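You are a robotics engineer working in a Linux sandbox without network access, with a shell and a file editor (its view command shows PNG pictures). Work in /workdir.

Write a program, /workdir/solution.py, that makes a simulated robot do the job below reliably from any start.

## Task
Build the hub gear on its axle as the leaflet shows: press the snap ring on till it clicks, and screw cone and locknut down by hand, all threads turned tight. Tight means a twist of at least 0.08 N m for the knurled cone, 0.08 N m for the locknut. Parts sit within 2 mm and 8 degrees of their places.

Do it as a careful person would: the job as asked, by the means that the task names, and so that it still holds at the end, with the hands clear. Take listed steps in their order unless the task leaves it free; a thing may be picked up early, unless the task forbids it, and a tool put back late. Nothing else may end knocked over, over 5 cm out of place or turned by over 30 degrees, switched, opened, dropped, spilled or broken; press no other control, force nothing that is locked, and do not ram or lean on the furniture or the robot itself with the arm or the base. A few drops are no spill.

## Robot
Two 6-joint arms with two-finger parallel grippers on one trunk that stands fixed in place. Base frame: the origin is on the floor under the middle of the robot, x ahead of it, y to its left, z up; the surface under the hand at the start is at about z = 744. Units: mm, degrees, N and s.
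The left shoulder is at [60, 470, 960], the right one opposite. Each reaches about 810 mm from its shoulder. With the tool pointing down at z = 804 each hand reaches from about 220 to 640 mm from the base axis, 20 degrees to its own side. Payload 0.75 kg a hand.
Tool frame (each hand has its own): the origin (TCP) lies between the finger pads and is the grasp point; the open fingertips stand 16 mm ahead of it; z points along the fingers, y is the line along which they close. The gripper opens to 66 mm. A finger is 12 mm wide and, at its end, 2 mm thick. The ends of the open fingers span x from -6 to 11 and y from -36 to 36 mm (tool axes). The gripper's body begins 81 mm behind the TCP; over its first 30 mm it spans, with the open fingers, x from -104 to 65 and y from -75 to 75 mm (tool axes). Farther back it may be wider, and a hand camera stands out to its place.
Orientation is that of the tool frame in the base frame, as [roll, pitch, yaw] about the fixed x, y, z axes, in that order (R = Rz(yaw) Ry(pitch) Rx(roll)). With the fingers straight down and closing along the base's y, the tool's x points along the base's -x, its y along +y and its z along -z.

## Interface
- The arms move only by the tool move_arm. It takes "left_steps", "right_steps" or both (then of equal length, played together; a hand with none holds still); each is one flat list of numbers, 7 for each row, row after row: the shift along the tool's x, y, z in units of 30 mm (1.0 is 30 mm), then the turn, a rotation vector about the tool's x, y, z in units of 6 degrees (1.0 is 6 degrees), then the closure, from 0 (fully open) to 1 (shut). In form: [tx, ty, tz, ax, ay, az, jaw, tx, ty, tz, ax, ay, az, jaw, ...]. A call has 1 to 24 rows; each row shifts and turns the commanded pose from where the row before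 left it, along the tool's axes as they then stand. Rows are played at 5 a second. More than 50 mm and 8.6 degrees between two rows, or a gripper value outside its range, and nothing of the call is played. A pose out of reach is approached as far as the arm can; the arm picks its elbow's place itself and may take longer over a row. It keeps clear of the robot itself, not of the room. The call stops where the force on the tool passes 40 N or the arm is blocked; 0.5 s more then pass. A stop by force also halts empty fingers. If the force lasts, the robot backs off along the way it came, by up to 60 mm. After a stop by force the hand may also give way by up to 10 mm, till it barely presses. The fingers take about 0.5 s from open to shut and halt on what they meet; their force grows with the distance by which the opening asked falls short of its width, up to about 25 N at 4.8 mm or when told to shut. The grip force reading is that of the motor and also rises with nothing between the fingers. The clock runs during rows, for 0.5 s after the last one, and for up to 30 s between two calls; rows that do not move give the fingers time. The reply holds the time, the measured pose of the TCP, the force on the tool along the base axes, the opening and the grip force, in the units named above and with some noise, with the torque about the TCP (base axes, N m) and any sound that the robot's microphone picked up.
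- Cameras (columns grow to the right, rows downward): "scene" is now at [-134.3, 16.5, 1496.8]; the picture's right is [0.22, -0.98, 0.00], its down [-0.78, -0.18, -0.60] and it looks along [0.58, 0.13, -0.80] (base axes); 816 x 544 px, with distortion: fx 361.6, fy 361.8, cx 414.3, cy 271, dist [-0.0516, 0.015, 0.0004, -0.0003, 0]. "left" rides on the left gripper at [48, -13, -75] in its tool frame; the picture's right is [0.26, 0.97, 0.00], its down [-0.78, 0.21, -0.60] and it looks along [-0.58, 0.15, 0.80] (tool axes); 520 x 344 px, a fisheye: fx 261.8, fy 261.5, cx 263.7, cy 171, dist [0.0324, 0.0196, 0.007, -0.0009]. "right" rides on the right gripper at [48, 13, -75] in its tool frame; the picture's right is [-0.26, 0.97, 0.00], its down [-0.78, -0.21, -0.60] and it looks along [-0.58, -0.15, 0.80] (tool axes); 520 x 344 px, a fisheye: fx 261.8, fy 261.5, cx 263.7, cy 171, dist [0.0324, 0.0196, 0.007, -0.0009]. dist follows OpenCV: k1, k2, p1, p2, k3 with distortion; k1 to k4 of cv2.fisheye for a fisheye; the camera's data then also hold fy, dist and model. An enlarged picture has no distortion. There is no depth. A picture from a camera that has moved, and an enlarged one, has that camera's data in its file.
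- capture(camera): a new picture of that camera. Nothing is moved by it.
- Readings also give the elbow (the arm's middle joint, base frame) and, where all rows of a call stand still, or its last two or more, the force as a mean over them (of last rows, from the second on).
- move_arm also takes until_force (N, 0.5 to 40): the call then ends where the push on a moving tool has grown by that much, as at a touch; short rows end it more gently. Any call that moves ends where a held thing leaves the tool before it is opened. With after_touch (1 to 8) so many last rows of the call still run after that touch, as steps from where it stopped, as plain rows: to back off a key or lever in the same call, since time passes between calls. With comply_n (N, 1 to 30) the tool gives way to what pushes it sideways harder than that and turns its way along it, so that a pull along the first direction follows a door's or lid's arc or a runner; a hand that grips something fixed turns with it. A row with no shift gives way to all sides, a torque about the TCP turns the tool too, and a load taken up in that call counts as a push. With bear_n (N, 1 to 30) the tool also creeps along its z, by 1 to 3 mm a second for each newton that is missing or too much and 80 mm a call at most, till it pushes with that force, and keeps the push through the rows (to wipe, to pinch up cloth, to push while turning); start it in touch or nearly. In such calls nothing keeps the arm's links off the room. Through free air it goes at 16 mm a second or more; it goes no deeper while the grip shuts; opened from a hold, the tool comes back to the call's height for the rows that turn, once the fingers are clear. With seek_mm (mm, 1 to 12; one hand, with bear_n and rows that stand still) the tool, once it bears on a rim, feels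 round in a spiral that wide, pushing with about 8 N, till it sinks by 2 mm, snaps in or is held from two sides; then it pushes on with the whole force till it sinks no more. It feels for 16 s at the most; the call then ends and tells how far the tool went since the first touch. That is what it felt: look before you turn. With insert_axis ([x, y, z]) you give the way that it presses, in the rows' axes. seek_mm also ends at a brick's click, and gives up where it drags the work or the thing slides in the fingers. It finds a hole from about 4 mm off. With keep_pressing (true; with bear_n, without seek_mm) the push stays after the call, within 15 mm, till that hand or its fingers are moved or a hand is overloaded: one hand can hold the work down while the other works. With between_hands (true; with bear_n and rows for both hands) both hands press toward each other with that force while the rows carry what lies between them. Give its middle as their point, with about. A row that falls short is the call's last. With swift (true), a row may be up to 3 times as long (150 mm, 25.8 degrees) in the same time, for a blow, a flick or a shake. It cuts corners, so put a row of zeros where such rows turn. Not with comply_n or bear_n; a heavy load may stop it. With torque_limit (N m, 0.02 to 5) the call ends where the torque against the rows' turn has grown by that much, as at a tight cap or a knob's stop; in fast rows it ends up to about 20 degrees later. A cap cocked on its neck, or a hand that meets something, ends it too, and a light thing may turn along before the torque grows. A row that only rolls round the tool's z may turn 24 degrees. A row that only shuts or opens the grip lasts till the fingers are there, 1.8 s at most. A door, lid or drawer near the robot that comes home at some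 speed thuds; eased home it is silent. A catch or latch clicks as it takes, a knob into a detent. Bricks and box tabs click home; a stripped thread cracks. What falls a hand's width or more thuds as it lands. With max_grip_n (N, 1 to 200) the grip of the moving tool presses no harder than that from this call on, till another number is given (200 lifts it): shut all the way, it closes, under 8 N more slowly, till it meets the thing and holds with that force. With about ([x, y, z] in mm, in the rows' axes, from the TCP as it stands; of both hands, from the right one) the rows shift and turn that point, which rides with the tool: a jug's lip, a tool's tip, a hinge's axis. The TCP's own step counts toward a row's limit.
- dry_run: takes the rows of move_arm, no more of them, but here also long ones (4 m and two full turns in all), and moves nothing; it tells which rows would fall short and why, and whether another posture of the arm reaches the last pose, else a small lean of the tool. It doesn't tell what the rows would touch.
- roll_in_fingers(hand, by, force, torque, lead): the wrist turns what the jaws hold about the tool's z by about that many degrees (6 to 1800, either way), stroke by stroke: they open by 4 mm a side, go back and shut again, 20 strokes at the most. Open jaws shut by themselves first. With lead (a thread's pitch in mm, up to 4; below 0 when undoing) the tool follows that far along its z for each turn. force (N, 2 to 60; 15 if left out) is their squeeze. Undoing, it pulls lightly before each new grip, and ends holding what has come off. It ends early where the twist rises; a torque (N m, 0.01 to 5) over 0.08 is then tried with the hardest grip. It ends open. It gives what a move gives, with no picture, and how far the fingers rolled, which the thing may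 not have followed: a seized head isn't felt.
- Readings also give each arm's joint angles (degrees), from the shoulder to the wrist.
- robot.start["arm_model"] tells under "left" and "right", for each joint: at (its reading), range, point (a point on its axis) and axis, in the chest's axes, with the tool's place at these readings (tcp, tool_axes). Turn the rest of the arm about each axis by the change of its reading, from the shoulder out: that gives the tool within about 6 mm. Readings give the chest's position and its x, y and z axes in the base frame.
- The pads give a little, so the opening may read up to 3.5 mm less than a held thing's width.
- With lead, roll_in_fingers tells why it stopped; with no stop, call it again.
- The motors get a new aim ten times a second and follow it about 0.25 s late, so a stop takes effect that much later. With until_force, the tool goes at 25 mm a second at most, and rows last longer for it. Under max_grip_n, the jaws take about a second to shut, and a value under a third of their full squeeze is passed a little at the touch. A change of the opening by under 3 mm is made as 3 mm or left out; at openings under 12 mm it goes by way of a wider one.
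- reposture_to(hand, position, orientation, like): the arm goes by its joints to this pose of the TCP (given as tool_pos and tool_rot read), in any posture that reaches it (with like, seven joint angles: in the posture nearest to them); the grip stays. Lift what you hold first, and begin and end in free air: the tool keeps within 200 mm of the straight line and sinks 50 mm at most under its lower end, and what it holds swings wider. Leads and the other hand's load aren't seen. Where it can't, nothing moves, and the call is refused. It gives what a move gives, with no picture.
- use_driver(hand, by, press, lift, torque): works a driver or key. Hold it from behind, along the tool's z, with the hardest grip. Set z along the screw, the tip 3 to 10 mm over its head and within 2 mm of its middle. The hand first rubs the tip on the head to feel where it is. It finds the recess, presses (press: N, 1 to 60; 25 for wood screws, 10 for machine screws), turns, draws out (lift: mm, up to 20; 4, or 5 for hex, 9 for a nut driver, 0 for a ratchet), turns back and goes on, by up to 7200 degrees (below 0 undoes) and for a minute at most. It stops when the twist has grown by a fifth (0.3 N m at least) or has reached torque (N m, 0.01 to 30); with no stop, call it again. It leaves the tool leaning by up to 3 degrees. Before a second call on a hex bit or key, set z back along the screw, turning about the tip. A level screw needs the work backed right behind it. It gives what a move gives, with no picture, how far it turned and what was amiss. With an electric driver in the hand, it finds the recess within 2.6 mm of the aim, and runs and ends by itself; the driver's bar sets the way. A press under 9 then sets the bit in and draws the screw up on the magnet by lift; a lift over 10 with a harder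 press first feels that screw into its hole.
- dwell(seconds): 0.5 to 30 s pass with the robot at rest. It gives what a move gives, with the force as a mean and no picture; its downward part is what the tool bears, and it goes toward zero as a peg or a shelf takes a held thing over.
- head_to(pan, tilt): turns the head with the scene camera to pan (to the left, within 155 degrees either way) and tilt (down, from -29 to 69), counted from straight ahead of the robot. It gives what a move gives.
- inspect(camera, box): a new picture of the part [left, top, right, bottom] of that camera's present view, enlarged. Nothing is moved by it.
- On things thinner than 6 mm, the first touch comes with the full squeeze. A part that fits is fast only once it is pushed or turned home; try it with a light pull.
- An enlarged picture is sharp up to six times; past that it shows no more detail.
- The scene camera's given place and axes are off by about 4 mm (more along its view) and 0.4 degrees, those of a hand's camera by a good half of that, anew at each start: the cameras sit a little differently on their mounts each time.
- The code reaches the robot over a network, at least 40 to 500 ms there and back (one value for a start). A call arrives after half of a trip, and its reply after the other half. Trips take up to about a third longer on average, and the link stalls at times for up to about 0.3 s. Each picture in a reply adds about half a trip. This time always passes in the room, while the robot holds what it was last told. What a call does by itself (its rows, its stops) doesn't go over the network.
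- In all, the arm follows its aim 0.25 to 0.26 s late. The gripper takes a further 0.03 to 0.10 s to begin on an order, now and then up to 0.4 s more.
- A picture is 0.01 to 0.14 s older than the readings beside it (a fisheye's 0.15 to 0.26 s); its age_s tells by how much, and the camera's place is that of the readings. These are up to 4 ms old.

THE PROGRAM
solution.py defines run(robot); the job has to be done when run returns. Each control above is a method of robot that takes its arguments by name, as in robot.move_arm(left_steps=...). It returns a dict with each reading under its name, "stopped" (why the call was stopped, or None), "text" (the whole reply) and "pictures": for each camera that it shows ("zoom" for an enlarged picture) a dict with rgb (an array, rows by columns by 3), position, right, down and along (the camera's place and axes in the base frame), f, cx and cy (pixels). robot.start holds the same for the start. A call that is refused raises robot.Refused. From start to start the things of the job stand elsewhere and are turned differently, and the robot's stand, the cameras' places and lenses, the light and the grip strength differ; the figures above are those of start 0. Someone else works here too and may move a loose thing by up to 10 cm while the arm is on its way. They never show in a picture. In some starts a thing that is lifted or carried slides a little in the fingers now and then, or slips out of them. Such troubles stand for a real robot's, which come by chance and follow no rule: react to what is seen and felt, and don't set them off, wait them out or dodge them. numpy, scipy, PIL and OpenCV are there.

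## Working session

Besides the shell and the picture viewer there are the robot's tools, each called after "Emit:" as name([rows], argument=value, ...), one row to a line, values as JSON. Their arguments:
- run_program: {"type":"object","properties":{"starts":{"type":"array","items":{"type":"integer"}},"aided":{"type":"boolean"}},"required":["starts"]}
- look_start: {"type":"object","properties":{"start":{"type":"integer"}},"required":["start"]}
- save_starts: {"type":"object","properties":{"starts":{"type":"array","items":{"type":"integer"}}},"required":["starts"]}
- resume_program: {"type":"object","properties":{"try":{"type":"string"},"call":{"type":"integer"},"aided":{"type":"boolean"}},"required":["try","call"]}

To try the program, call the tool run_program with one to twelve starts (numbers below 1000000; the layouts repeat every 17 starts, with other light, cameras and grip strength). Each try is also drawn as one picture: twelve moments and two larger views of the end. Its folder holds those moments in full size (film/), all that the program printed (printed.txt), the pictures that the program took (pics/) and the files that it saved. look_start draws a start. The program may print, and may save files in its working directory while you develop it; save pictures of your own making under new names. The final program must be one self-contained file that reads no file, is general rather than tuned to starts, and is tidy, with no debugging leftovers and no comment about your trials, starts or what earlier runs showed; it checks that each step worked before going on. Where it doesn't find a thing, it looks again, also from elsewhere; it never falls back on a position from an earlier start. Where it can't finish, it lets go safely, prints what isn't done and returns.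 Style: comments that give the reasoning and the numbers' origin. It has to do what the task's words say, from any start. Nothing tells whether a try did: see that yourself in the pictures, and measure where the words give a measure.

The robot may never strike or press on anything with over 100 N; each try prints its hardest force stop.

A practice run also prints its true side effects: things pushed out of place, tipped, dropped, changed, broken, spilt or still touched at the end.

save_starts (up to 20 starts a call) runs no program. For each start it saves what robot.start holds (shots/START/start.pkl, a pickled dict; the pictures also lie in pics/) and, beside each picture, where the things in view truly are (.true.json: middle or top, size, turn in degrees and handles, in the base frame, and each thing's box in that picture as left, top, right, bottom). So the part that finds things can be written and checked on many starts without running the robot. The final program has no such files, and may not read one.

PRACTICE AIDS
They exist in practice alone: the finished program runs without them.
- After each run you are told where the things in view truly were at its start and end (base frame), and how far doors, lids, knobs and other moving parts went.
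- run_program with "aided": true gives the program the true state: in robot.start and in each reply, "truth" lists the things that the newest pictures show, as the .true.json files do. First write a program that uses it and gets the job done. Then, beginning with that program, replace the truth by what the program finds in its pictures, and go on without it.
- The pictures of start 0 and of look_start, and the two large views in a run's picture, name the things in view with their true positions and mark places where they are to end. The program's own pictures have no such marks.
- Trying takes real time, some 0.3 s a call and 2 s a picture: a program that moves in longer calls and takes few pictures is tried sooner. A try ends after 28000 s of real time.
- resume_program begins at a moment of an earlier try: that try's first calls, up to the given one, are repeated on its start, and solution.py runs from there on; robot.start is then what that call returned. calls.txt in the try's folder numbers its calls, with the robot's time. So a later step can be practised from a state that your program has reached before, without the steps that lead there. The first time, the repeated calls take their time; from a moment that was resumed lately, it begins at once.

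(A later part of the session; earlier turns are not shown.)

```bash
cd /workdir; cat src/40_arm.py src/50_calibration.py
```

```text
# ---------------------------------------------------------------------------------------------
# The arms. Link lengths and joint ranges are those of robot.start["arm_model"]. Joints are
# counted waist, shoulder, elbow, forearm roll, wrist pitch, wrist roll, as for the right arm.
# ---------------------------------------------------------------------------------------------

UPPER_ARM, FOREARM, HAND, CRANK = 305.85, 300.0, 199.8, 11.228
SHOULDERS = {"left": np.array([60.0, 470.0, 960.0]), "right": np.array([60.0, -470.0, 960.0])}
OPENING = 66.0
RUN_UP = 27.0  # a fine approach begins so far over its goal
# By how much each joint trails its aim, whichever way it moves; refined while the arm works.
FRICTION = np.array([0.2, 0.75, 0.4, 0.06, 0.06, 0.2])
STIFFNESS = np.array([50, 290, 250, 11, 42, 11])  # N m/rad, from how far the joints give under a push


def forward(side, q):
    fore = rot_z(q[0]) @ rot_y(q[1] + q[2])
    wrist = SHOULDERS[side] + rot_z(q[0]) @ rot_y(q[1] + CRANK)[:, 2] * UPPER_ARM + fore[:, 2] * FOREARM
    R = fore @ rot_z(q[3]) @ rot_y(q[4]) @ rot_z(q[5])
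    return pose(wrist + HAND * R[:, 2], R)


def joints(side, T):
    """The elbow-up joint angles for one tool pose or many; NaN where it is out of reach."""
    x, y, z = np.moveaxis(T[..., :3, 3] - HAND * T[..., :3, 2] - SHOULDERS[side], -1, 0)
    cosine = (x * x + y * y + z * z - UPPER_ARM ** 2 - FOREARM ** 2) / (2 * UPPER_ARM * FOREARM)
    bend, waist = np.arccos(np.where(np.abs(cosine) > 1, np.nan, cosine)), np.arctan2(y, x)
    upper = np.arctan2(np.hypot(x, y), z) - np.arctan2(FOREARM * np.sin(bend), UPPER_ARM + FOREARM * cosine)
    cw, sw, cp, sp = (f(a)[..., None] for a in (waist, upper + bend) for f in (np.cos, np.sin))
    out, across, up = cw * T[..., 0, :3] + sw * T[..., 1, :3], cw * T[..., 1, :3] - sw * T[..., 0, :3], T[..., 2, :3]
    down, along = cp * out - sp * up, sp * out + cp * up  # the tool's axes as the forearm sees them
    return np.stack([waist, upper - CRANK * DEG, bend + CRANK * DEG, np.arctan2(across[..., 2], down[..., 2]),
                     np.arccos(np.clip(along[..., 2], -1, 1)), np.arctan2(along[..., 1], -along[..., 0])], -1) / DEG


def room(q):
    """Degrees left to the nearest joint limit. The elbow stays bent, so that it can still correct,
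    and the wrist stays off its singular straight pose."""
    low, high = np.array([-170, -100, 22, -165, 15, -168]), np.array([170, 67, 170, 165, 120, 168])
    return np.nan_to_num(np.minimum(q - low, high - q).min(-1), nan=-1.0)


def loads(q):
    """The levers that gravity has on the shoulder, elbow and wrist pitch, each about 1 at most."""
    fore = rot_y(q[1] + q[2])
    hand = (fore @ rot_z(q[3]) @ rot_y(q[4]))
    wrist = hand[1, 1] * hand[0, 2] - hand[0, 1] * hand[1, 2]
    elbow = fore[0, 2] + 0.25 * hand[0, 2]
    return np.array([0, 0.6 * math.sin((q[1] + CRANK) * DEG) + 0.4 * elbow, elbow,
                     fore[1, 2] * hand[0, 2] - fore[0, 2] * hand[1, 2], wrist, 0])


def to_pixels(picture, points):
    """Where points, given in the camera's own axes, fall in its plain picture."""
    x, y, z = np.asarray(points, float).T
    k = picture["dist"]
    if picture.get("model") == "fisheye":
        t = np.arctan2(np.hypot(x, y), z)
        stretch = t * (1 + k[0] * t ** 2 + k[1] * t ** 4 + k[2] * t ** 6 + k[3] * t ** 8) / (np.hypot(x, y) + 1e-9)
    else:
        r2 = (x * x + y * y) / z ** 2
        stretch = (1 + k[0] * r2 + k[1] * r2 ** 2) / z
    return np.stack([picture["f"] * x * stretch + picture["cx"], picture["f"] * y * stretch + picture["cy"]], 1)


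def box_around(picture, camera, points, margin):
    """The box of the plain picture that holds these points with a margin (mm), or None."""
    local = apply(inverse(camera), np.atleast_2d(points))
    if local[:, 2].min() < 15:
        return None
    pixels = to_pixels(picture, np.vstack([local + margin * np.array(d) for d in
                                           ((1, 0, 0), (-1, 0, 0), (0, 1, 0), (0, -1, 0))]))
    size = np.array(picture["rgb"].shape[1::-1])
    low, high = np.clip(pixels.min(0), 0, size), np.clip(pixels.max(0), 0, size)
    return [int(round(v)) for v in (*low, *high)] if (high - low).min() > 10 else None


class Trouble(Exception):
    """A step did not work out."""


class Arm:
    """One arm. Its poses are true ones: the readings, corrected by the calibration. The joints are
    soft, so each aim is set ahead by the sag and the friction that the joint will trail by."""

    def __init__(self, robot, side):
        self.robot, self.side = robot, side
        self.lens = robot.start["pictures"][side]
        model = robot.start["arm_model"][side]
        start = pose(robot.start[side + "_tool_pos"], np.array(model["tool_axes"]).T)
        self.given_mount = inverse(start) @ camera_pose(self.lens)
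        self.errors = np.zeros(15)  # joint offsets (6), flex under gravity (3), camera mount (6)
        self.trail = np.stack([np.zeros(6), FRICTION], 1)
        self.doubt = np.tile(np.diag([0.2, 0.1]) ** 2, (6, 1, 1))
        self.opening, self.heard = OPENING, ""
        self.part = self.held = None  # what it holds, and that thing's pose in the tool frame
        self.rest_pose = pose([300, 0.92 * SHOULDERS[side][1], 1010], rot_y(180))
        self.read(robot.start)
        self.restart()

    def read(self, reply):
        self.reply = reply
        R = Rotation.from_euler("xyz", reply[self.side + "_tool_rot"], degrees=True).as_matrix()
        q = joints(self.side, pose(reply[self.side + "_tool_pos"], R))
        self.q = self.q if np.isnan(q).any() else q
        self.width = reply[self.side + "_gripper_width"]
        self.twist = -float(R[:, 2] @ reply[self.side + "_torque"])  # against rolling clockwise
        self.heard += str(reply.get("heard") or "")
        if reply.get("heard"): print('    heard', reply["heard"])  #dbg

    def bend(self, q, errors=None):
        errors = self.errors if errors is None else errors
        return errors[:6] + loads(q) * [0, errors[6], errors[7], errors[8], errors[8], 0]

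    def mount(self, errors=None):
        errors = self.errors if errors is None else errors
        return self.given_mount @ pose(errors[9:12], rot(errors[12:15]))

    def true_pose(self, q, errors=None):
        return forward(self.side, q + self.bend(q, errors))

    @property
    def tool(self):
        return self.true_pose(self.q)

    @property
    def camera(self):
        return self.tool @ self.mount()

    def fingers(self, grow):
        """The fingers as a hider. Their pads give, so on a part they stand wider than they read."""
        return fingers_shape(self.width + 1.3 * (self.part is not None)), self.tool, grow

    def hiders(self, grow):
        return [self.fingers(grow)] + ([] if self.part is None else [(self.part.kind.shape, self.tool @ self.held, 0.7)])

    def outline(self, width):
        """Points on the hand and on what it holds (tool frame)."""
        points = hand_points(width)
        return points if self.part is None else np.vstack([points, apply(self.held, self.part.kind.rims)])

    def readings_for(self, T):
        q = joints(self.side, T)
        return q - self.bend(q - self.bend(q))

    def sag(self, q):
        return loads(q) * [0, 1.5, 0.5, 0.0, 0.0, 0] + self.trail[:, 0]

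    def learn(self, before):
        """A Kalman step on the sag and the friction of each joint that has just moved freely. The
        robot's own inverse kinematics scatters the joints by 0.05 to 0.2 degrees."""
        miss = self.q - self.want
        for j, scatter in enumerate((0.05, 0.12, 0.2, 0.12, 0.2, 0.15)):
            moved = (self.q[j] - before[j]) * self.way[j]
            if moved > 0.4:
                h = np.array([1.0, -self.way[j]])
                P = self.doubt[j] + np.diag([0.01 + 0.002 * min(moved, 20), 0.003]) ** 2
                gain = P @ h / (h @ P @ h + scatter ** 2)
                self.trail[j] += gain * np.clip(miss[j], -0.6, 0.6)
                self.doubt[j] = P - np.outer(gain, h @ P)

    def rates(self, q, point):
        """By how many mm a point of the tool moves for a degree of each joint."""
        here = apply(self.true_pose(q), point)
        return np.stack([apply(self.true_pose(q + 0.1 * e), point) - here for e in np.eye(6)], 1) / 0.1

    def bearing_down(self, q, point, force):
        """Where to aim the joints so that, held up at q, a point of the tool pushes straight down.
        Merely aiming lower would also push outward, with more than half of that force."""
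        return q - force * self.rates(q, point)[2] / 1000 / DEG ** 2 / STIFFNESS

    def send(self, aims, opening=None, rest=0, **options):
        """Run the motors' aim through these poses, then rest for so many rows."""
        self.opening = self.opening if opening is None else opening
        rows = []
        for aim in aims:
            whole = pose_step(aim, self.aim)
            for left in range(int(max(norm(whole[:3]) / 49, norm(whole[3:]) / 8.4)) + 1, 0, -1):
                # The robot rounds each row to 0.1 mm and 0.01 degrees; so is it here, to keep count.
                step = pose_step(inverse(self.aim) @ aim, np.eye(4)) / left
                shift, turn = step[:3].round(1), step[3:].round(2)
                rows.append([*(shift / 30), *(turn / 6)])
                self.aim = self.aim @ pose(shift, rot(turn))
        rows += [[0.0] * 6] * rest
        closure = float(np.clip(1 - self.opening / OPENING, 0, 1))
        for k in range(0, len(rows), 24):
            steps = [float(v) for row in rows[k:k + 24] for v in (*row, closure)]
            self.read(self.robot.move_arm(**{self.side + "_steps": steps}, **options))
            if self.reply["stopped"]:
                print('STOPPED', self.reply["stopped"], self.reply["text"][:300])  #dbg
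                self.restart()
                raise Trouble(f"the {self.side} arm was stopped: {self.reply['stopped']}")

    def lead(self, q):
        """The aim that brings the joints from where they were last wanted to these readings."""
        # A waist that is to stay gets no lead, or it would creep on.
        moving = np.abs(q - self.want) > [0.06, 0.01, 0.01, 0.01, 0.01, 0.01]
        self.way, self.want = np.where(moving, np.sign(q - self.want), self.way * [0, 1, 1, 1, 1, 1]), q
        return forward(self.side, q - self.sag(q) + self.trail[:, 1] * self.way)

    def restart(self):
        """At the start and after a stop, the robot's aim is the pose that it measures."""
        self.want, self.way, self.aim = self.q, np.zeros(6), forward(self.side, self.q)

    def room(self, T):
        return room(joints(self.side, T) - self.errors[:6])

    def astray(self):
        """A pose beyond a joint's range changes the robot's aim without a word; it shows as a miss."""
        miss = pose_step(self.tool, self.wanted)
        if norm(miss[:3]) > 12 or norm(miss[3:]) > 3: print('    miss', miss)  #dbg
        return norm(miss[:3]) > 14 or norm(miss[3:]) > 4

    @property
    def wanted(self):
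        return self.true_pose(self.want)

    def line(self, goal, start=None, step=30.0):
        """Joint readings along a straight line."""
        start = self.wanted if start is None else start
        way = pose_step(goal, start)
        count = int(max(norm(way[:3]) / step, norm(way[3:]) / 6)) + 1
        return [self.readings_for(stepped(start, way * (k + 1) / count)) for k in range(count)]

    def go(self, path, opening=None, rest=1):
        """Move through a list of joint readings, one a row."""
        if np.isnan(path).any():
            raise Trouble("a pose is out of reach")
        before = self.q
        self.send([self.lead(q) for q in path], opening, rest)
        self.learn(before)

    def jump(self, T):
        """Go by the joints to a pose in free air. This also makes the aim exactly known again."""
        self.aim = self.lead(self.readings_for(T))
        rpy = Rotation.from_matrix(self.aim[:3, :3]).as_euler("xyz", degrees=True)
        self.read(self.robot.reposture_to(hand=self.side, position=self.aim[:3, 3].tolist(), orientation=rpy.tolist(),
                                          like=list(self.reply[self.side + "_joint angles"])))

    def rise(self, height, rest=1):
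        self.go(self.line(shifted(self.wanted, height * UP), step=8), rest=rest)

    def shift(self, way):
        self.send([shifted(self.aim, way)])
        self.want = self.q

    def slants(self, goal):
        """Lines over a goal, nearly upright, each with how poorly the arm follows it. A joint that
        stops sticks in its friction and no longer answers to corrections, so the waist has to keep
        turning, and the elbow about as fast as the shoulder."""
        q = self.readings_for(goal)
        out, across = polar(1, q[0]), polar(1, q[0] + 90)
        per_out, per_up = (q - self.readings_for(shifted(goal, -e)) for e in (out, UP))
        best = np.clip(-(per_up[2] - 0.9 * per_up[1]) / (per_out[2] - 0.9 * per_out[1]), -0.22, 0.22)
        lines = [(UP + share * best * out + side * across, 8 * (1 - share) * abs(best) + 8 * (0.14 - abs(side)))
                 for share in (1, 0.5, 0) for side in (0.14, -0.14, 0.07, -0.07)]
        return [(line, cost + 100 * (self.room(shifted(goal, RUN_UP * line)) < -0.9)) for line, cost in lines]

    def approach(self, goal, point, line, beyond=0.0):
        """Bring a point of the tool down a line to where it is in the goal pose, to about 0.3 mm.
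        Each new orientation lands the hand up to a mm off, so the last steps are plain shifts, long
        enough to keep the joints sliding. About 0.7 of a miss carries over to the next step."""
        target = apply(goal, point)
        for redo in range(3):
            top = shifted(goal, RUN_UP * line)
            if norm(apply(self.wanted, point) - apply(top, point)) > 1:
                self.go(self.line(top, step=10.0), rest=0)
            self.go([self.readings_for(shifted(goal, 18 * line))])
            mended = np.zeros(3)
            trace = []  #dbg
            axes = np.array([polar(1, self.q[0]), polar(1, self.q[0] + 90), UP])  #dbg
            for height, lower in ((18, 12), (12, 6), (6, -beyond)):
                miss = apply(self.tool, point) - target - height * line
                trace.append((axes @ miss).round(1))  #dbg
                if height == 6 and norm(miss[:2]) > 1.2 and redo < 2:
                    break
                step = np.clip(0.75 * miss - 0.1 * mended * [1, 1, 0], -4, 4)
                mended += step
                self.shift((max(lower, 0) - height) * line + min(lower, 0) * UP - step)
            else:
                print('    approach', *trace, (axes @ (apply(self.tool, point) - target + beyond * UP)).round(1), 'elbow', round(self.q[2]), axes @ line)  #dbg
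                return
            print('    redo', *trace)  #dbg

    def look(self, points, margin):
        """An enlarged picture of what lies around these points, or None if they are out of view. The
        place that comes with a picture differs from the arm's readings by up to a mm. The moves go by
        the readings, so the picture must too, and by fresh ones, since the joints creep."""
        self.send([], rest=1)
        box = box_around(self.lens, self.camera, points, margin)
        if box is None:
            return None
        picture = self.robot.inspect(camera=self.side, box=box)["pictures"]["zoom"]
        return View(picture, self.camera)
# ---------------------------------------------------------------------------------------------
# Calibration. The hands lie degrees from where they are read. Views of the axle stand from several
# postures give each arm's joint offsets; a view of its own fingers gives the camera's mount.
# ---------------------------------------------------------------------------------------------

TABLE = 744.0
# The spreads that the robot's description gives for offsets, flex and camera mount.
ERROR_SPREAD = np.array([2, 2, 2, 4, 3, 5, 0.5, 0.5, 0.4, 2.5, 2.5, 2.5, 0.3, 0.3, 0.3])


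def hand_rotation(bearing, tilt, roll=0.0, sideways=0.0):
    """Fingers down, then swung by tilt toward the bearing. With no roll the camera trails."""
    return rot_z(bearing) @ rot([sideways, 0, 0]) @ rot_y(180 - tilt) @ rot_z(roll)


def viewpoint(arm, R, point, distance):
    """The tool pose from which the camera sees a point between the fingertips, so far away."""
    eye = arm.mount()[:3, 3]
    return pose(point - R @ (eye + distance * unit(PADS - eye)), R)


class Calibration:
    """Both arms' errors and the axle's pose, fitted to all that the hand cameras have seen."""

    def __init__(self, arms, axle):
        self.arms, self.axle, self.first_guess = arms, axle, axle
        self.stands, self.fingers = [], []

    def solve(self):
        middle = pose([0, 0, 50])

        def split(x):
            return {arm: x[15 * k:15 * k + 15] for k, arm in enumerate(self.arms)}, pose(x[30:33], rot_z(x[33]))

        def misfit(x):
            errors, axle = split(x)
            parts = [e / ERROR_SPREAD for e in errors.values()]
            parts.append(pose_step(axle, self.first_guess)[[0, 1, 2, 5]] / [6, 6, 1, 1])
            for arm, q, seen in self.stands:
                T = arm.true_pose(q, errors[arm]) @ arm.mount(errors[arm]) @ seen
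                parts.append(pose_step(T @ middle, axle @ middle) / [0.25, 0.25, 0.25, 0.12, 0.12, 0.12])
            for arm, seen in self.fingers:
                T = arm.mount(errors[arm]) @ seen
                parts.append(pose_step(T @ pose(PADS), pose(PADS)) / [0.25, 0.25, 0.25, 0.5, 0.5, 0.5])
            return np.concatenate(parts)

        start = np.concatenate([arm.errors for arm in self.arms] + [self.axle[:3, 3], [yaw_of(self.axle)]])
        result = least_squares(misfit, start, loss="soft_l1", f_scale=2.0, max_nfev=25)
        errors, self.axle = split(result.x)
        for arm in self.arms:
            arm.errors = errors[arm]
        self.left = misfit(result.x)[34:]  #dbg

    def see_fingers(self, arm):
        shape = fingers_shape(arm.width)
        view = arm.look(apply(arm.tool, [[3, -38, 16], [3, 38, 16], [0, -38, -12], [0, 38, -12]]), 8)
        guesses = [shifted(arm.tool, depth * view.camera[:3, 2]) for depth in (-6, -4, -2, 0, 2, 4, 6)]
        T = slide(view, shape, guesses, 8, shrink=3)
        fit = refine([(view, ())], shape, T, spread(3, 0.3, 0.3), arm.tool, reaches=(10, 8, 5, 3, 2, 2))
        show('fingers', view, [(shape, fit.T)], f'{fit.share:.2f}')  #dbg
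        if fit.share > 0.55:
            self.fingers.append((arm, inverse(view.camera) @ fit.T))
        return fit.share > 0.55

    def see_stand(self, arm):
        known = sum(a is arm for a, _, _ in self.stands)
        doubt = (40, 20, 12)[min(known, 2)]
        corners = [[x, y, 0] for x, y in rectangle(32, 32)] + [[0, 0, AXLE_TOP]]
        view = arm.look(apply(self.axle, corners), doubt * 0.7)
        if view is None:
            return False
        hiders = [arm.fingers(2.0)]
        eye, middle = view.camera[:3, 3], apply(self.axle, [0, 0, 20])
        line = unit(middle - eye)
        guesses = [turned(shifted(self.axle, depth * line), angle * line, eye)
                   for depth in ((-14, -7, 0, 7, 14) if known < 2 else (-5, 0, 5))
                   for angle in ((-9, -6, -3, 0, 3, 6, 9) if known < 2 else (-2, 0, 2))]
        T = slide(view, AXLE, guesses, doubt, tags=[PLATE], shrink=3)
        T = refine([(view, hiders)], AXLE, T, spread(20, 4, 4), tags=[PLATE], reaches=(10, 8, 6, 4, 3)).T
        fit = refine([(view, hiders)], AXLE, T, spread(20, 4, 4), reaches=(8, 6, 4, 3, 2, 2))
        show('stand', view, [(AXLE, fit.T, hiders)], f'{fit.share:.2f}')  #dbg
        good = fit.share > 0.45 and fit.count > 100
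        if good:
            self.stands.append((arm, arm.q, inverse(view.camera) @ fit.T))
        return good

    def viewpoints(self, arm):
        """Postures that differ much in all three wrist joints, since these carry the largest errors."""
        point = apply(self.axle, [0, 0, 55])
        bearing = heading(point - SHOULDERS[arm.side])
        for tilt, roll, sideways in ((10, 0, 0), (0, 60, 0), (22, 35, 20), (30, 0, 0), (22, -35, -20), (0, -60, 0),
                                     (-8, 0, 0), (15, -30, 20), (15, 30, -20)):
            for more in range(0, 50, 5):
                T = viewpoint(arm, hand_rotation(bearing, tilt + more, roll, sideways), point, 230 + more)
                T[2, 3] = max(T[2, 3], TABLE + AXLE_TOP + 50)
                if arm.room(T) > 3:
                    yield T
                    break
```

```bash
cd /workdir; cat src/55_finding.py src/60_bench.py
```

```text
# ---------------------------------------------------------------------------------------------
# Finding things. Colour says where a thing might be; its edges decide whether it is there.
# ---------------------------------------------------------------------------------------------

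# Log ratios red/green and green/blue, and log brightness, all relative to the mat, so that the
# light and the camera's cast drop out: mean and spread, measured on the kit.
TONES = {"mat": ((0, 0, -0.15), (0.06, 0.09, 0.35)), "steel": ((-0.2, -0.26, 0.3), (0.07, 0.09, 0.35)),
         "black": ((-0.19, -0.29, -1.1), (0.13, 0.17, 0.4)), "blue": ((-0.6, -0.65, -0.4), (0.2, 0.2, 0.5)),
         "brass": ((0, 0.6, 0), (0.12, 0.3, 0.45)), "bronze": ((0.35, 0.55, -0.25), (0.14, 0.3, 0.4))}


def level_grid(frame, xs, ys, z, step):
    x, y = np.meshgrid(np.arange(*xs, step), np.arange(*ys, step), indexing="ij")
    return apply(frame, np.stack([x, y, 0 * x + z], -1))


def tone_maps(view, axle):
    """For each tone, how likely each pixel of a wide view is to have it."""
    pixels = view.project(level_grid(axle, *MAT, 0, 4).reshape(-1, 3))
    pixels = pixels[view.inside(pixels)]
    if len(pixels) < 50:
        return None
    rgb = cv2.GaussianBlur(view.rgb, (0, 0), 1.0) + 6
    colours = view.sample(pixels, rgb)
    brown = colours[(colours[:, 0] > 1.1 * colours[:, 1]) & (colours[:, 1] > 1.15 * colours[:, 2])]
    if len(brown) < 50:
        return None
    d = np.log(rgb / np.median(brown, 0))
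    features = np.dstack([d[..., 0] - d[..., 1], d[..., 1] - d[..., 2], d.mean(2)])
    likes = {name: np.exp(-0.5 * (((features - mean) / scatter) ** 2).sum(2)).astype(np.float32)
             for name, (mean, scatter) in TONES.items()}
    total = sum(likes.values()) + 0.01
    return {name: like / total for name, like in likes.items()}


def find_axle(view):
    """The axle stand is the teal plate that has the bare axle on it and brown mat around it."""
    r, g, b = np.moveaxis(np.log(cv2.GaussianBlur(view.rgb, (0, 0), 1.5) + 6), 2, 0)
    _, _, stats, middles = cv2.connectedComponentsWithStats(((g - r > 0.2) & (b - r > 0.35)).astype(np.uint8))
    best = (0.45, None)
    for area, middle in zip(stats[1:, cv2.CC_STAT_AREA], middles[1:]):
        point = view.on_level(middle, TABLE)
        if not 600 < area / view.scale(point) ** 2 < 12000:
            continue
        around = view.project([point + polar(65, a) for a in range(0, 360, 10)])
        red, green, _ = np.median(view.sample(around, view.rgb), 0)
        if red > 1.08 * green:
            T = slide(view, AXLE, [pose(point, rot_z(a)) for a in range(-40, 41, 4)], 25, shrink=1)
            T[:3, 3] = view.on_level(view.project(T[:3, 3]), TABLE)
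            T = refine([(view, ())], AXLE, T, spread(10, 0.3, 4, 0.01), reaches=(3, 2, 2)).T
            score = agreement(view, AXLE, T)
            if score > best[0]:
                best = (score, pose(T[:3, 3], rot_z(yaw_of(T))))
    return best[1]


def resting_poses(kind, point, axle, doubt):
    """The ways in which a part can rest near a point: on the mat, on its peg, or leaning on a peg."""
    poses = [pose([point[0], point[1], axle[2, 3]])]
    for owner, x, y, radius, seat, _, _ in PEGS:
        peg = apply(axle, [x, y, 0])
        way = poses[0][:3, 3] - peg
        if owner is kind and norm(way) < doubt + 8 + 1.5 * seat:
            poses.append(pose(peg + seat * UP))
        if radius - doubt < norm(way) < radius + kind.radius + doubt and kind not in (PIN, PAWL_KIND):
            lean = min(math.atan2(seat, norm(way) - radius + kind.radius) / DEG, 25)
            poses.append(turned(poses[0], lean * np.cross(UP, unit(way)), poses[0][:3, 3] + kind.radius * unit(way)))
    return poses


def can_rest(kind, T, axle):
    """A part that lies level is either centred on its peg or clear of all pegs."""
    on_peg, through_peg = False, False
    for owner, x, y, radius, seat, _, _ in PEGS:
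        way = T[:3, 3] - apply(axle, [x, y, 0])
        on_peg |= owner is kind and norm(way[:2]) < 4
        through_peg |= norm(way[:2]) < radius + 0.4 * kind.radius
    return lean_of(T) > 4 or (on_peg if T[2, 3] > axle[2, 3] + 2.5 else not through_peg)


def yawed(kind, poses, step=1.5):
    """Each of the poses in so many yaws that the part's rim moves by about `step` mm between them."""
    count = max(4, round(kind.period * DEG * kind.radius / step)) if kind.period else 1
    return [T @ pose(rotation=rot_z(k * kind.period / count)) for T in poses for k in range(count)]


def twists(kind, T, span, step=0.6):
    """T in yaws up to a span to either side, the part's rim moving by `step` mm between them."""
    angle = step / kind.radius / DEG
    count = round(min(span, kind.period / 2) / angle)
    return [T @ pose(rotation=rot_z(k * angle)) for k in sorted(range(-count, count + 1), key=abs)]


def lock_on(view, shape, guesses, reach, hiders, prior, expected):
    """The pose of a shape in a close-up and how well it agrees: first coarsely, then finely."""
    T = slide(view, shape, guesses, reach, hiders, shrink=max(2, round(view.scale(expected[:3, 3]) / 4)))
    T = refine([(view, hiders)], shape, T, prior, pose(expected[:3, 3], T[:3, :3]), reaches=(8, 6, 4, 3, 2, 2)).T
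    return T, agreement(view, shape, T, hiders)


def ring_filter(inner, outer):
    """Responds with 1 to a ring of one tone whose hole and surroundings have other tones."""
    r = np.hypot(*np.mgrid[-1:1:(2 * int(outer + 6) + 1) * 1j, -1:1:(2 * int(outer + 6) + 1) * 1j]) * int(outer + 6)
    ring, rest = (r >= inner) & (r <= outer), ((r > outer + 2.5) & (r < outer + 6)) | (r < inner - 3)
    return (ring / ring.sum() - rest / rest.sum()).astype(np.float32)


def spot(view, axle, kinds, hiders=()):
    """Candidates for parts of these kinds in a wide view, as (merit, kind, pose)."""
    tones, found = tone_maps(view, axle), []
    if tones is None:
        return found
    shrink = max(1, round(view.scale(view.on_level(view.size / 2, TABLE)) / 2.5))
    for kind in kinds:
        inner, outer, z = kind.face
        grid = level_grid(axle, *(np.add(span, (-50, 50)) for span in MAT), z + 3, 1.0)
        pixels = view.project(grid)
        # A glint can wash out a part's own tone; it is then at least unlike the mat.
        top = view.sample(pixels, np.maximum(tones[kind.tone], 0.4 * (1 - tones["mat"])))[..., 0] * view.inside(pixels, 0)
        response = cv2.filter2D(top, -1, ring_filter(inner, outer), borderType=cv2.BORDER_CONSTANT)
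        response *= view.inside(pixels, 0.8 * outer * view.scale(axle[:3, 3]))
        for _ in range(12 if kind is PIN else kind.count + 3):
            cell = np.unravel_index(response.argmax(), response.shape)
            colour = float(response[cell])
            if colour < 0.2:
                break
            cv2.circle(response, (int(cell[1]), int(cell[0])), int(outer + 4), 0, -1)
            T = locate(view, kind, view.on_level(pixels[cell], axle[2, 3] + z), axle, hiders, 5, shrink)
            found.append((agreement(view, kind.shape, T, hiders) + 0.4 * colour, kind, T))
    return found


def locate(view, kind, point, axle, hiders, doubt, shrink):
    """The best pose of a part that rests within `doubt` mm of a point."""
    best = (-1.0, pose(point))
    for rest in resting_poses(kind, point, axle, doubt):
        T = slide(view, kind.shape, yawed(kind, [rest], 2.5), doubt, hiders, shrink=shrink)
        T = slide(view, kind.shape, twists(kind, T, 1.3 / kind.radius / DEG), 1.5, hiders, shrink=shrink)
        T[:3, 3] = view.on_level(view.project(T[:3, 3]), rest[2, 3])
        flat = lean_of(rest) < 1
        T = refine([(view, hiders)], kind.shape, T, spread(3, 1 if flat else 4, 8, 0.5 if flat else 1),
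                   reaches=np.array([3, 2, 1.5]) * shrink).T
        score = agreement(view, kind.shape, T, hiders) - 0.2 * (not can_rest(kind, T, axle))
        if score > best[0]:
            best = (score, T)
    return best[1]


def settled(kind, R, point, floor):
    """The pose of a part in an attitude, with its middle over a point, resting on a level."""
    T = pose(rotation=R)
    return shifted(T, np.append((point - kind.middle(T))[:2], floor - kind.lowest(T)))


def locate_fallen(view, kind, point, floor, hiders, doubt):
    """The best pose of a part that has come down near a point: level, leaning any way, or toppled."""
    leans = [np.eye(3)] + [rot(lean * polar(1, a)) for lean in (13, 26, 39) for a in range(0, 360, 45)]
    groups = [yawed(kind, [settled(kind, R, point, floor)], 2.5) for R in leans]
    groups += [[settled(kind, rot_z(a) @ R, point, floor) for a in range(0, 360, 10)] for R in kind.falls]
    shrink, found = max(2, round(view.scale(point) / 2.5)), []
    for guesses in groups:
        T = slide(view, kind.shape, guesses, doubt, hiders, shrink=shrink)
        T[:3, 3] = view.on_level(view.project(T[:3, 3]), guesses[0][2, 3])
        T = refine([(view, hiders)], kind.shape, T, spread(3, 5, 8, 3), reaches=(10, 8, 6, 4, 3, 2)).T
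        if kind.lowest(T) > TABLE - 4:
            found.append(T)
    return max(found or groups[0], key=lambda T: evidence(view, kind.shape, T, hiders))


def changes(view, before):
    """Which pixels differ between two pictures from the same place."""
    now, then = (np.log(cv2.GaussianBlur(v.rgb, (0, 0), 1.2) + 10) for v in (view, before))
    return np.abs(now - then - np.median(now - then, (0, 1))).max(2) > 0.2


def footprint(view, points):
    """The pixels that the hull of these points covers."""
    mask = np.zeros(view.size[::-1], np.uint8)
    return cv2.fillConvexPoly(mask, cv2.convexHull(view.project(points).round().astype(np.int32)), 1) > 0


def strays(view, before, bench):
    """The places at which something has appeared that is neither mat nor a known thing, largest first."""
    tones = tone_maps(view, bench.axle)
    mask = changes(view, before) & (tones is not None and tones["mat"] < 0.5)
    for part in bench.known():
        mask &= ~footprint(view, apply(part.T, part.kind.rims * [1.15, 1.15, 1.1]))
    scale = view.scale(bench.axle[:3, 3])
    mask = cv2.morphologyEx(mask.astype(np.uint8), cv2.MORPH_CLOSE, np.ones((int(3 * scale) + 1,) * 2))
    boxes = sorted(cv2.connectedComponentsWithStats(mask)[2][1:], key=lambda box: -box[4])
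    return [view.on_level([x + w / 2, y + h / 2], bench.axle[2, 3] + 4) for x, y, w, h, area in boxes if area > 25 * scale ** 2]


# ---------------------------------------------------------------------------------------------
# The bench as it is known, and the choice of grips that keep the hand clear of all that is on it.
# ---------------------------------------------------------------------------------------------

TILTS = np.arange(-178, 180, 6)  # of the hand in the part's frame; the large ones are for toppled parts
MOST_LEAN = 51  # beyond this the hand's camera or its motor would meet the mat
PLATFORM = (180, 838)  # the front edge (x) and top (z) of the plate that the arms stand on
AXLE_POSTS = [(0, 0, 44, 5), (0, 0, 22.6, 24), (0, 0, 13.1, 25.5), (0, 0, 9.4, 44), (0, 0, 9.1, SUN_TOP),
              (0, 0, AXLE_RADIUS, AXLE_TOP)]


@cache
def hand_points(width):
    """Points on the outside of the hand at this opening (tool frame), from its outlines in pictures."""
    points = []
    levels = np.array([(-74, -22, 24, 8, 28), (-48, -26, 34, 6.6, 28), (-30, -18, 24, 4.4, 24), (0, -8, 13.4, 1.5, 10),
                       (16.2, -1.4, 8.7, 0, 1.6)])
    for z in (16.2, 14, 11, 8, 4, 0, -5, -10, -16, -23, -30, -39, -48, -60, -72):
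        x0, x1, inner, outer = (np.interp(z, levels[:, 0], levels[:, k]) for k in range(1, 5))
        for y in (inner, outer):
            points += [(x, side * (width / 2 + y), z) for x in np.linspace(x0, x1, int((x1 - x0) / 6) + 3) for side in (-1, 1)]
    for xs, ys, z in (((-22, 22), (-77, 77), -75), ((37, 70), (-24, 24), -65), ((70, 70), (-24, 24), -90),
                      ((-110, -45), (-25, 25), -90), ((-110, -110), (-25, 25), -130)):
        points += [(x, y, z) for x in np.arange(xs[0], xs[1] + 1, 11) for y in np.arange(ys[0], ys[1] + 1, 9.6)]
    return np.array(points)


def opening_for(width, gap=5.0):
    """Below 12 mm the jaws would go by way of a wider opening anyway."""
    return float(np.clip(width + 2 * gap, 14, OPENING))


def grip_pose(kind, grip, tilt):
    """The tool's pose in the part's frame. A tilted finger is put on with its lower corner, the
    more so on a thin part."""
    R = hand_rotation(grip.bearing, tilt, 0, grip.slope)
    corner = np.clip(tilt / 10, -2.5, 2.5) * (1.4 if kind.height < 4 else abs(tilt) < 30)
    return pose([*grip.point, kind.tip] - R @ (PADS + [corner, 0, 0]), R)


@cache
def grip_poses(kind):
    return np.array([[grip_pose(kind, grip, tilt) for tilt in TILTS] for grip in kind.grips])


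class Part:
    def __init__(self, kind):
        self.kind, self.T, self.seat = kind, None, None  # no pose while it is held or lost

    @property
    def built(self):
        return self.seat is not None


class Bench:
    def __init__(self, axle):
        self.axle = axle
        self.parts = [Part(kind) for kind in KINDS for _ in range(kind.count)]

    def known(self, but=None):
        return [p for p in self.parts if p.T is not None and p is not but]

    def family(self, part):
        """A part with all that is built onto it."""
        return [part] + [p for other in self.known() if other.built and other.seat.host is part for p in self.family(other)]

    def move(self, part, T):
        change = T @ inverse(part.T)
        for member in self.family(part):
            member.T = change @ member.T

    def hiders(self, view, point, radius, but=()):
        """The things that may stand between a camera and what lies within a radius of a point."""
        eye = view.camera[:3, 3]

        def near(middle, size):
            t = np.clip((middle - eye) @ (point - eye) / norm(point - eye) ** 2, 0, 1)
            return norm(eye + t * (point - eye) - middle) < size + radius

        things = [(p.kind.shape, p.T, 0.3) for p in self.known()
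                  if p not in but and near(p.T[:3, 3], p.kind.radius + p.kind.height)]
        return things + [(AXLE, self.axle, 0.3)] * bool(near(apply(self.axle, [0, 0, 50]), 75))

    def posts(self, but=None):
        rows = [(*apply(self.axle, [x, y, 0])[:2], r, self.axle[2, 3] + top) for x, y, r, top in AXLE_POSTS]
        for _, x, y, radius, seat, stub, top in PEGS:
            at = apply(self.axle, [x, y, 0])
            rows += [(*at[:2], radius, at[2] + seat), (*at[:2], stub, at[2] + top)]
        for p in self.known(but):
            slope, rise = math.sin(lean_of(p.T) * DEG), abs(p.T[2, 2])
            for x, y, r, top in p.kind.posts:
                at = apply(p.T, [x, y, top / 2])
                rows.append((*at[:2], r + top / 2 * slope + 1.5 * (not p.built), at[2] + top / 2 * rise + r * slope))
        return np.array(rows)

    def clearance(self, points, but=None):
        """For each set of points, its least distance from anything. Grazing a top does less harm than
        running into a side, and heights are known well, so a mm above a top counts as three."""
        points = np.asarray(points, np.float32)
        local = (points - self.axle[:3, 3]) @ self.axle[:3, :3]
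        x, y, z = np.moveaxis(local, -1, 0)
        least = 2 * z + 1
        least = np.minimum(least, (165 + 0.55 * z - x) / 1.15)  # the leaflets lean back by 30 degrees
        least = np.minimum(least, np.maximum(y - MAT[1][0] + 30, z - 25))  # the other kit, to the right
        least = np.minimum(least, np.maximum(points[..., 0] - PLATFORM[0], points[..., 2] - PLATFORM[1]))
        low, high = points.reshape(-1, 3).min(0) - 10, points.reshape(-1, 3).max(0) + 10
        for px, py, r, top in self.posts(but):
            if low[0] - r < px < high[0] + r and low[1] - r < py < high[1] + r and top > low[2]:
                near = points[..., 2] < top + 5
                p = points[near]
                least[near] = np.minimum(least[near], np.maximum(np.hypot(p[:, 0] - px, p[:, 1] - py) - r, 2 * (p[:, 2] - top) + 1))
        return least.min(-1)

    def inside(self, kind, T):
        """Whether a part at T would lie in the room that a known thing takes up."""
        points = apply(T, kind.shape.edges(1e4 * UP)[0])
        return any(shape.holds(apply(inverse(place), points)).mean() > 0.2 or
                   shape is kind.shape and norm((place - T)[:3, 3]) < 4 for shape, place in
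                   [(AXLE, self.axle)] + [(p.kind.shape, p.T) for p in self.known()])

    def over_axle(self, tools):
        """For tool poses, whether the axle would reach into the wrist or the gripper's motor."""
        axle = apply(self.axle, [[0, 0, z] for z in range(60, int(AXLE_TOP) + 9, 8)])
        x, y, z = np.moveaxis((axle - tools[..., None, :3, 3]) @ tools[..., :3, :3], -1, 0)
        return ((z < -90) & (np.abs(y) < 40) & (x < 60) & (x > np.where(z < -140, -55, -118))).any(-1)

    def grip_costs(self, arms, part, T, rise=40.0, lifts=(0, 2), gap=5.0, care=1.0):
        """How bad each (arm, grip, tilt) is for a part that stands at T, and by how much the hand
        has to stay higher for it. The hand has to be able to rise straight up from there."""
        kind = part.kind
        tools = T @ grip_poses(kind)
        lean = np.arccos(np.clip(-tools[..., 2, 2], -1, 1)) / DEG
        risen = tools + pose([0, 0, rise]) - np.eye(4)
        rooms = np.array([np.minimum(arm.room(tools), arm.room(risen)) for arm in arms])
        cost, lift = np.full(tools.shape[:2], np.inf), np.zeros(tools.shape[:2])
        widths = np.array([grip.width for grip in kind.grips])[:, None]
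        # The fingers close about level, or they would wring the part.
        slopes = np.abs(np.arcsin(tools[..., 2, 1]) / DEG) - np.array([abs(grip.slope) for grip in kind.grips])[:, None]
        for width in np.unique(widths):
            use = (rooms.max(0) > 0) & (widths == width) & (lean < MOST_LEAN) & (slopes < 25) & ~self.over_axle(tools)
            if not use.any():
                continue
            hand = np.vstack([hand_points(width), hand_points(opening_for(width, gap))[:140]])
            cloud = hand @ np.swapaxes(tools[use][:, :3, :3], 1, 2) + tools[use][:, None, :3, 3]
            for height in lifts:
                clear = self.clearance(cloud + height * UP, part)
                new = np.where(clear > 1, 5 / np.clip(clear, 1, 10) + 0.25 * height, np.inf)
                lift[use] = np.where(new < cost[use], height, lift[use])
                cost[use] = np.minimum(new, cost[use])
        # The axle should not stand between the camera and the part.
        sight, to_axle = (tools @ pose([48, 0, -75]))[..., :2, 3] - T[:2, 3], self.axle[:2, 3] - T[:2, 3]
        along = np.clip((sight @ to_axle) / (sight ** 2).sum(-1), 0, 0.6)[..., None]
        hidden = (np.linalg.norm(along * sight - to_axle, axis=-1) < 11) & (norm(to_axle) > 11)
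        # A stretched arm lands less precisely: to 0.3 mm at an elbow angle of 70, to 1 mm at 35.
        stretch = np.array([np.nan_to_num(75 - joints(arm.side, tools)[..., 2]).clip(0) / 30 for arm in arms])
        cost = cost + 8 / (np.clip(rooms, 0, 30) + 3) + (lean / 31) ** 2 + 8 * np.abs(tools[..., 2, 1])
        return np.where(rooms > 0, cost + care * (stretch ** 2 + hidden) / 2, np.inf), lift

    def free_spots(self, part):
        """Places on the mat where a part can be laid, each with the room around it."""
        spots = level_grid(self.axle, *(np.add(span, (1, -1) * np.array(part.kind.radius + 12)) for span in MAT), 0, 12)
        spots, posts = spots.reshape(-1, 3), self.posts(part)
        gaps = (np.linalg.norm(spots[:, None, :2] - posts[:, :2], axis=2) - posts[:, 2]).min(1) - part.kind.radius
        return [(spot, gap) for spot, gap in zip(spots, gaps) if gap > 8]
```

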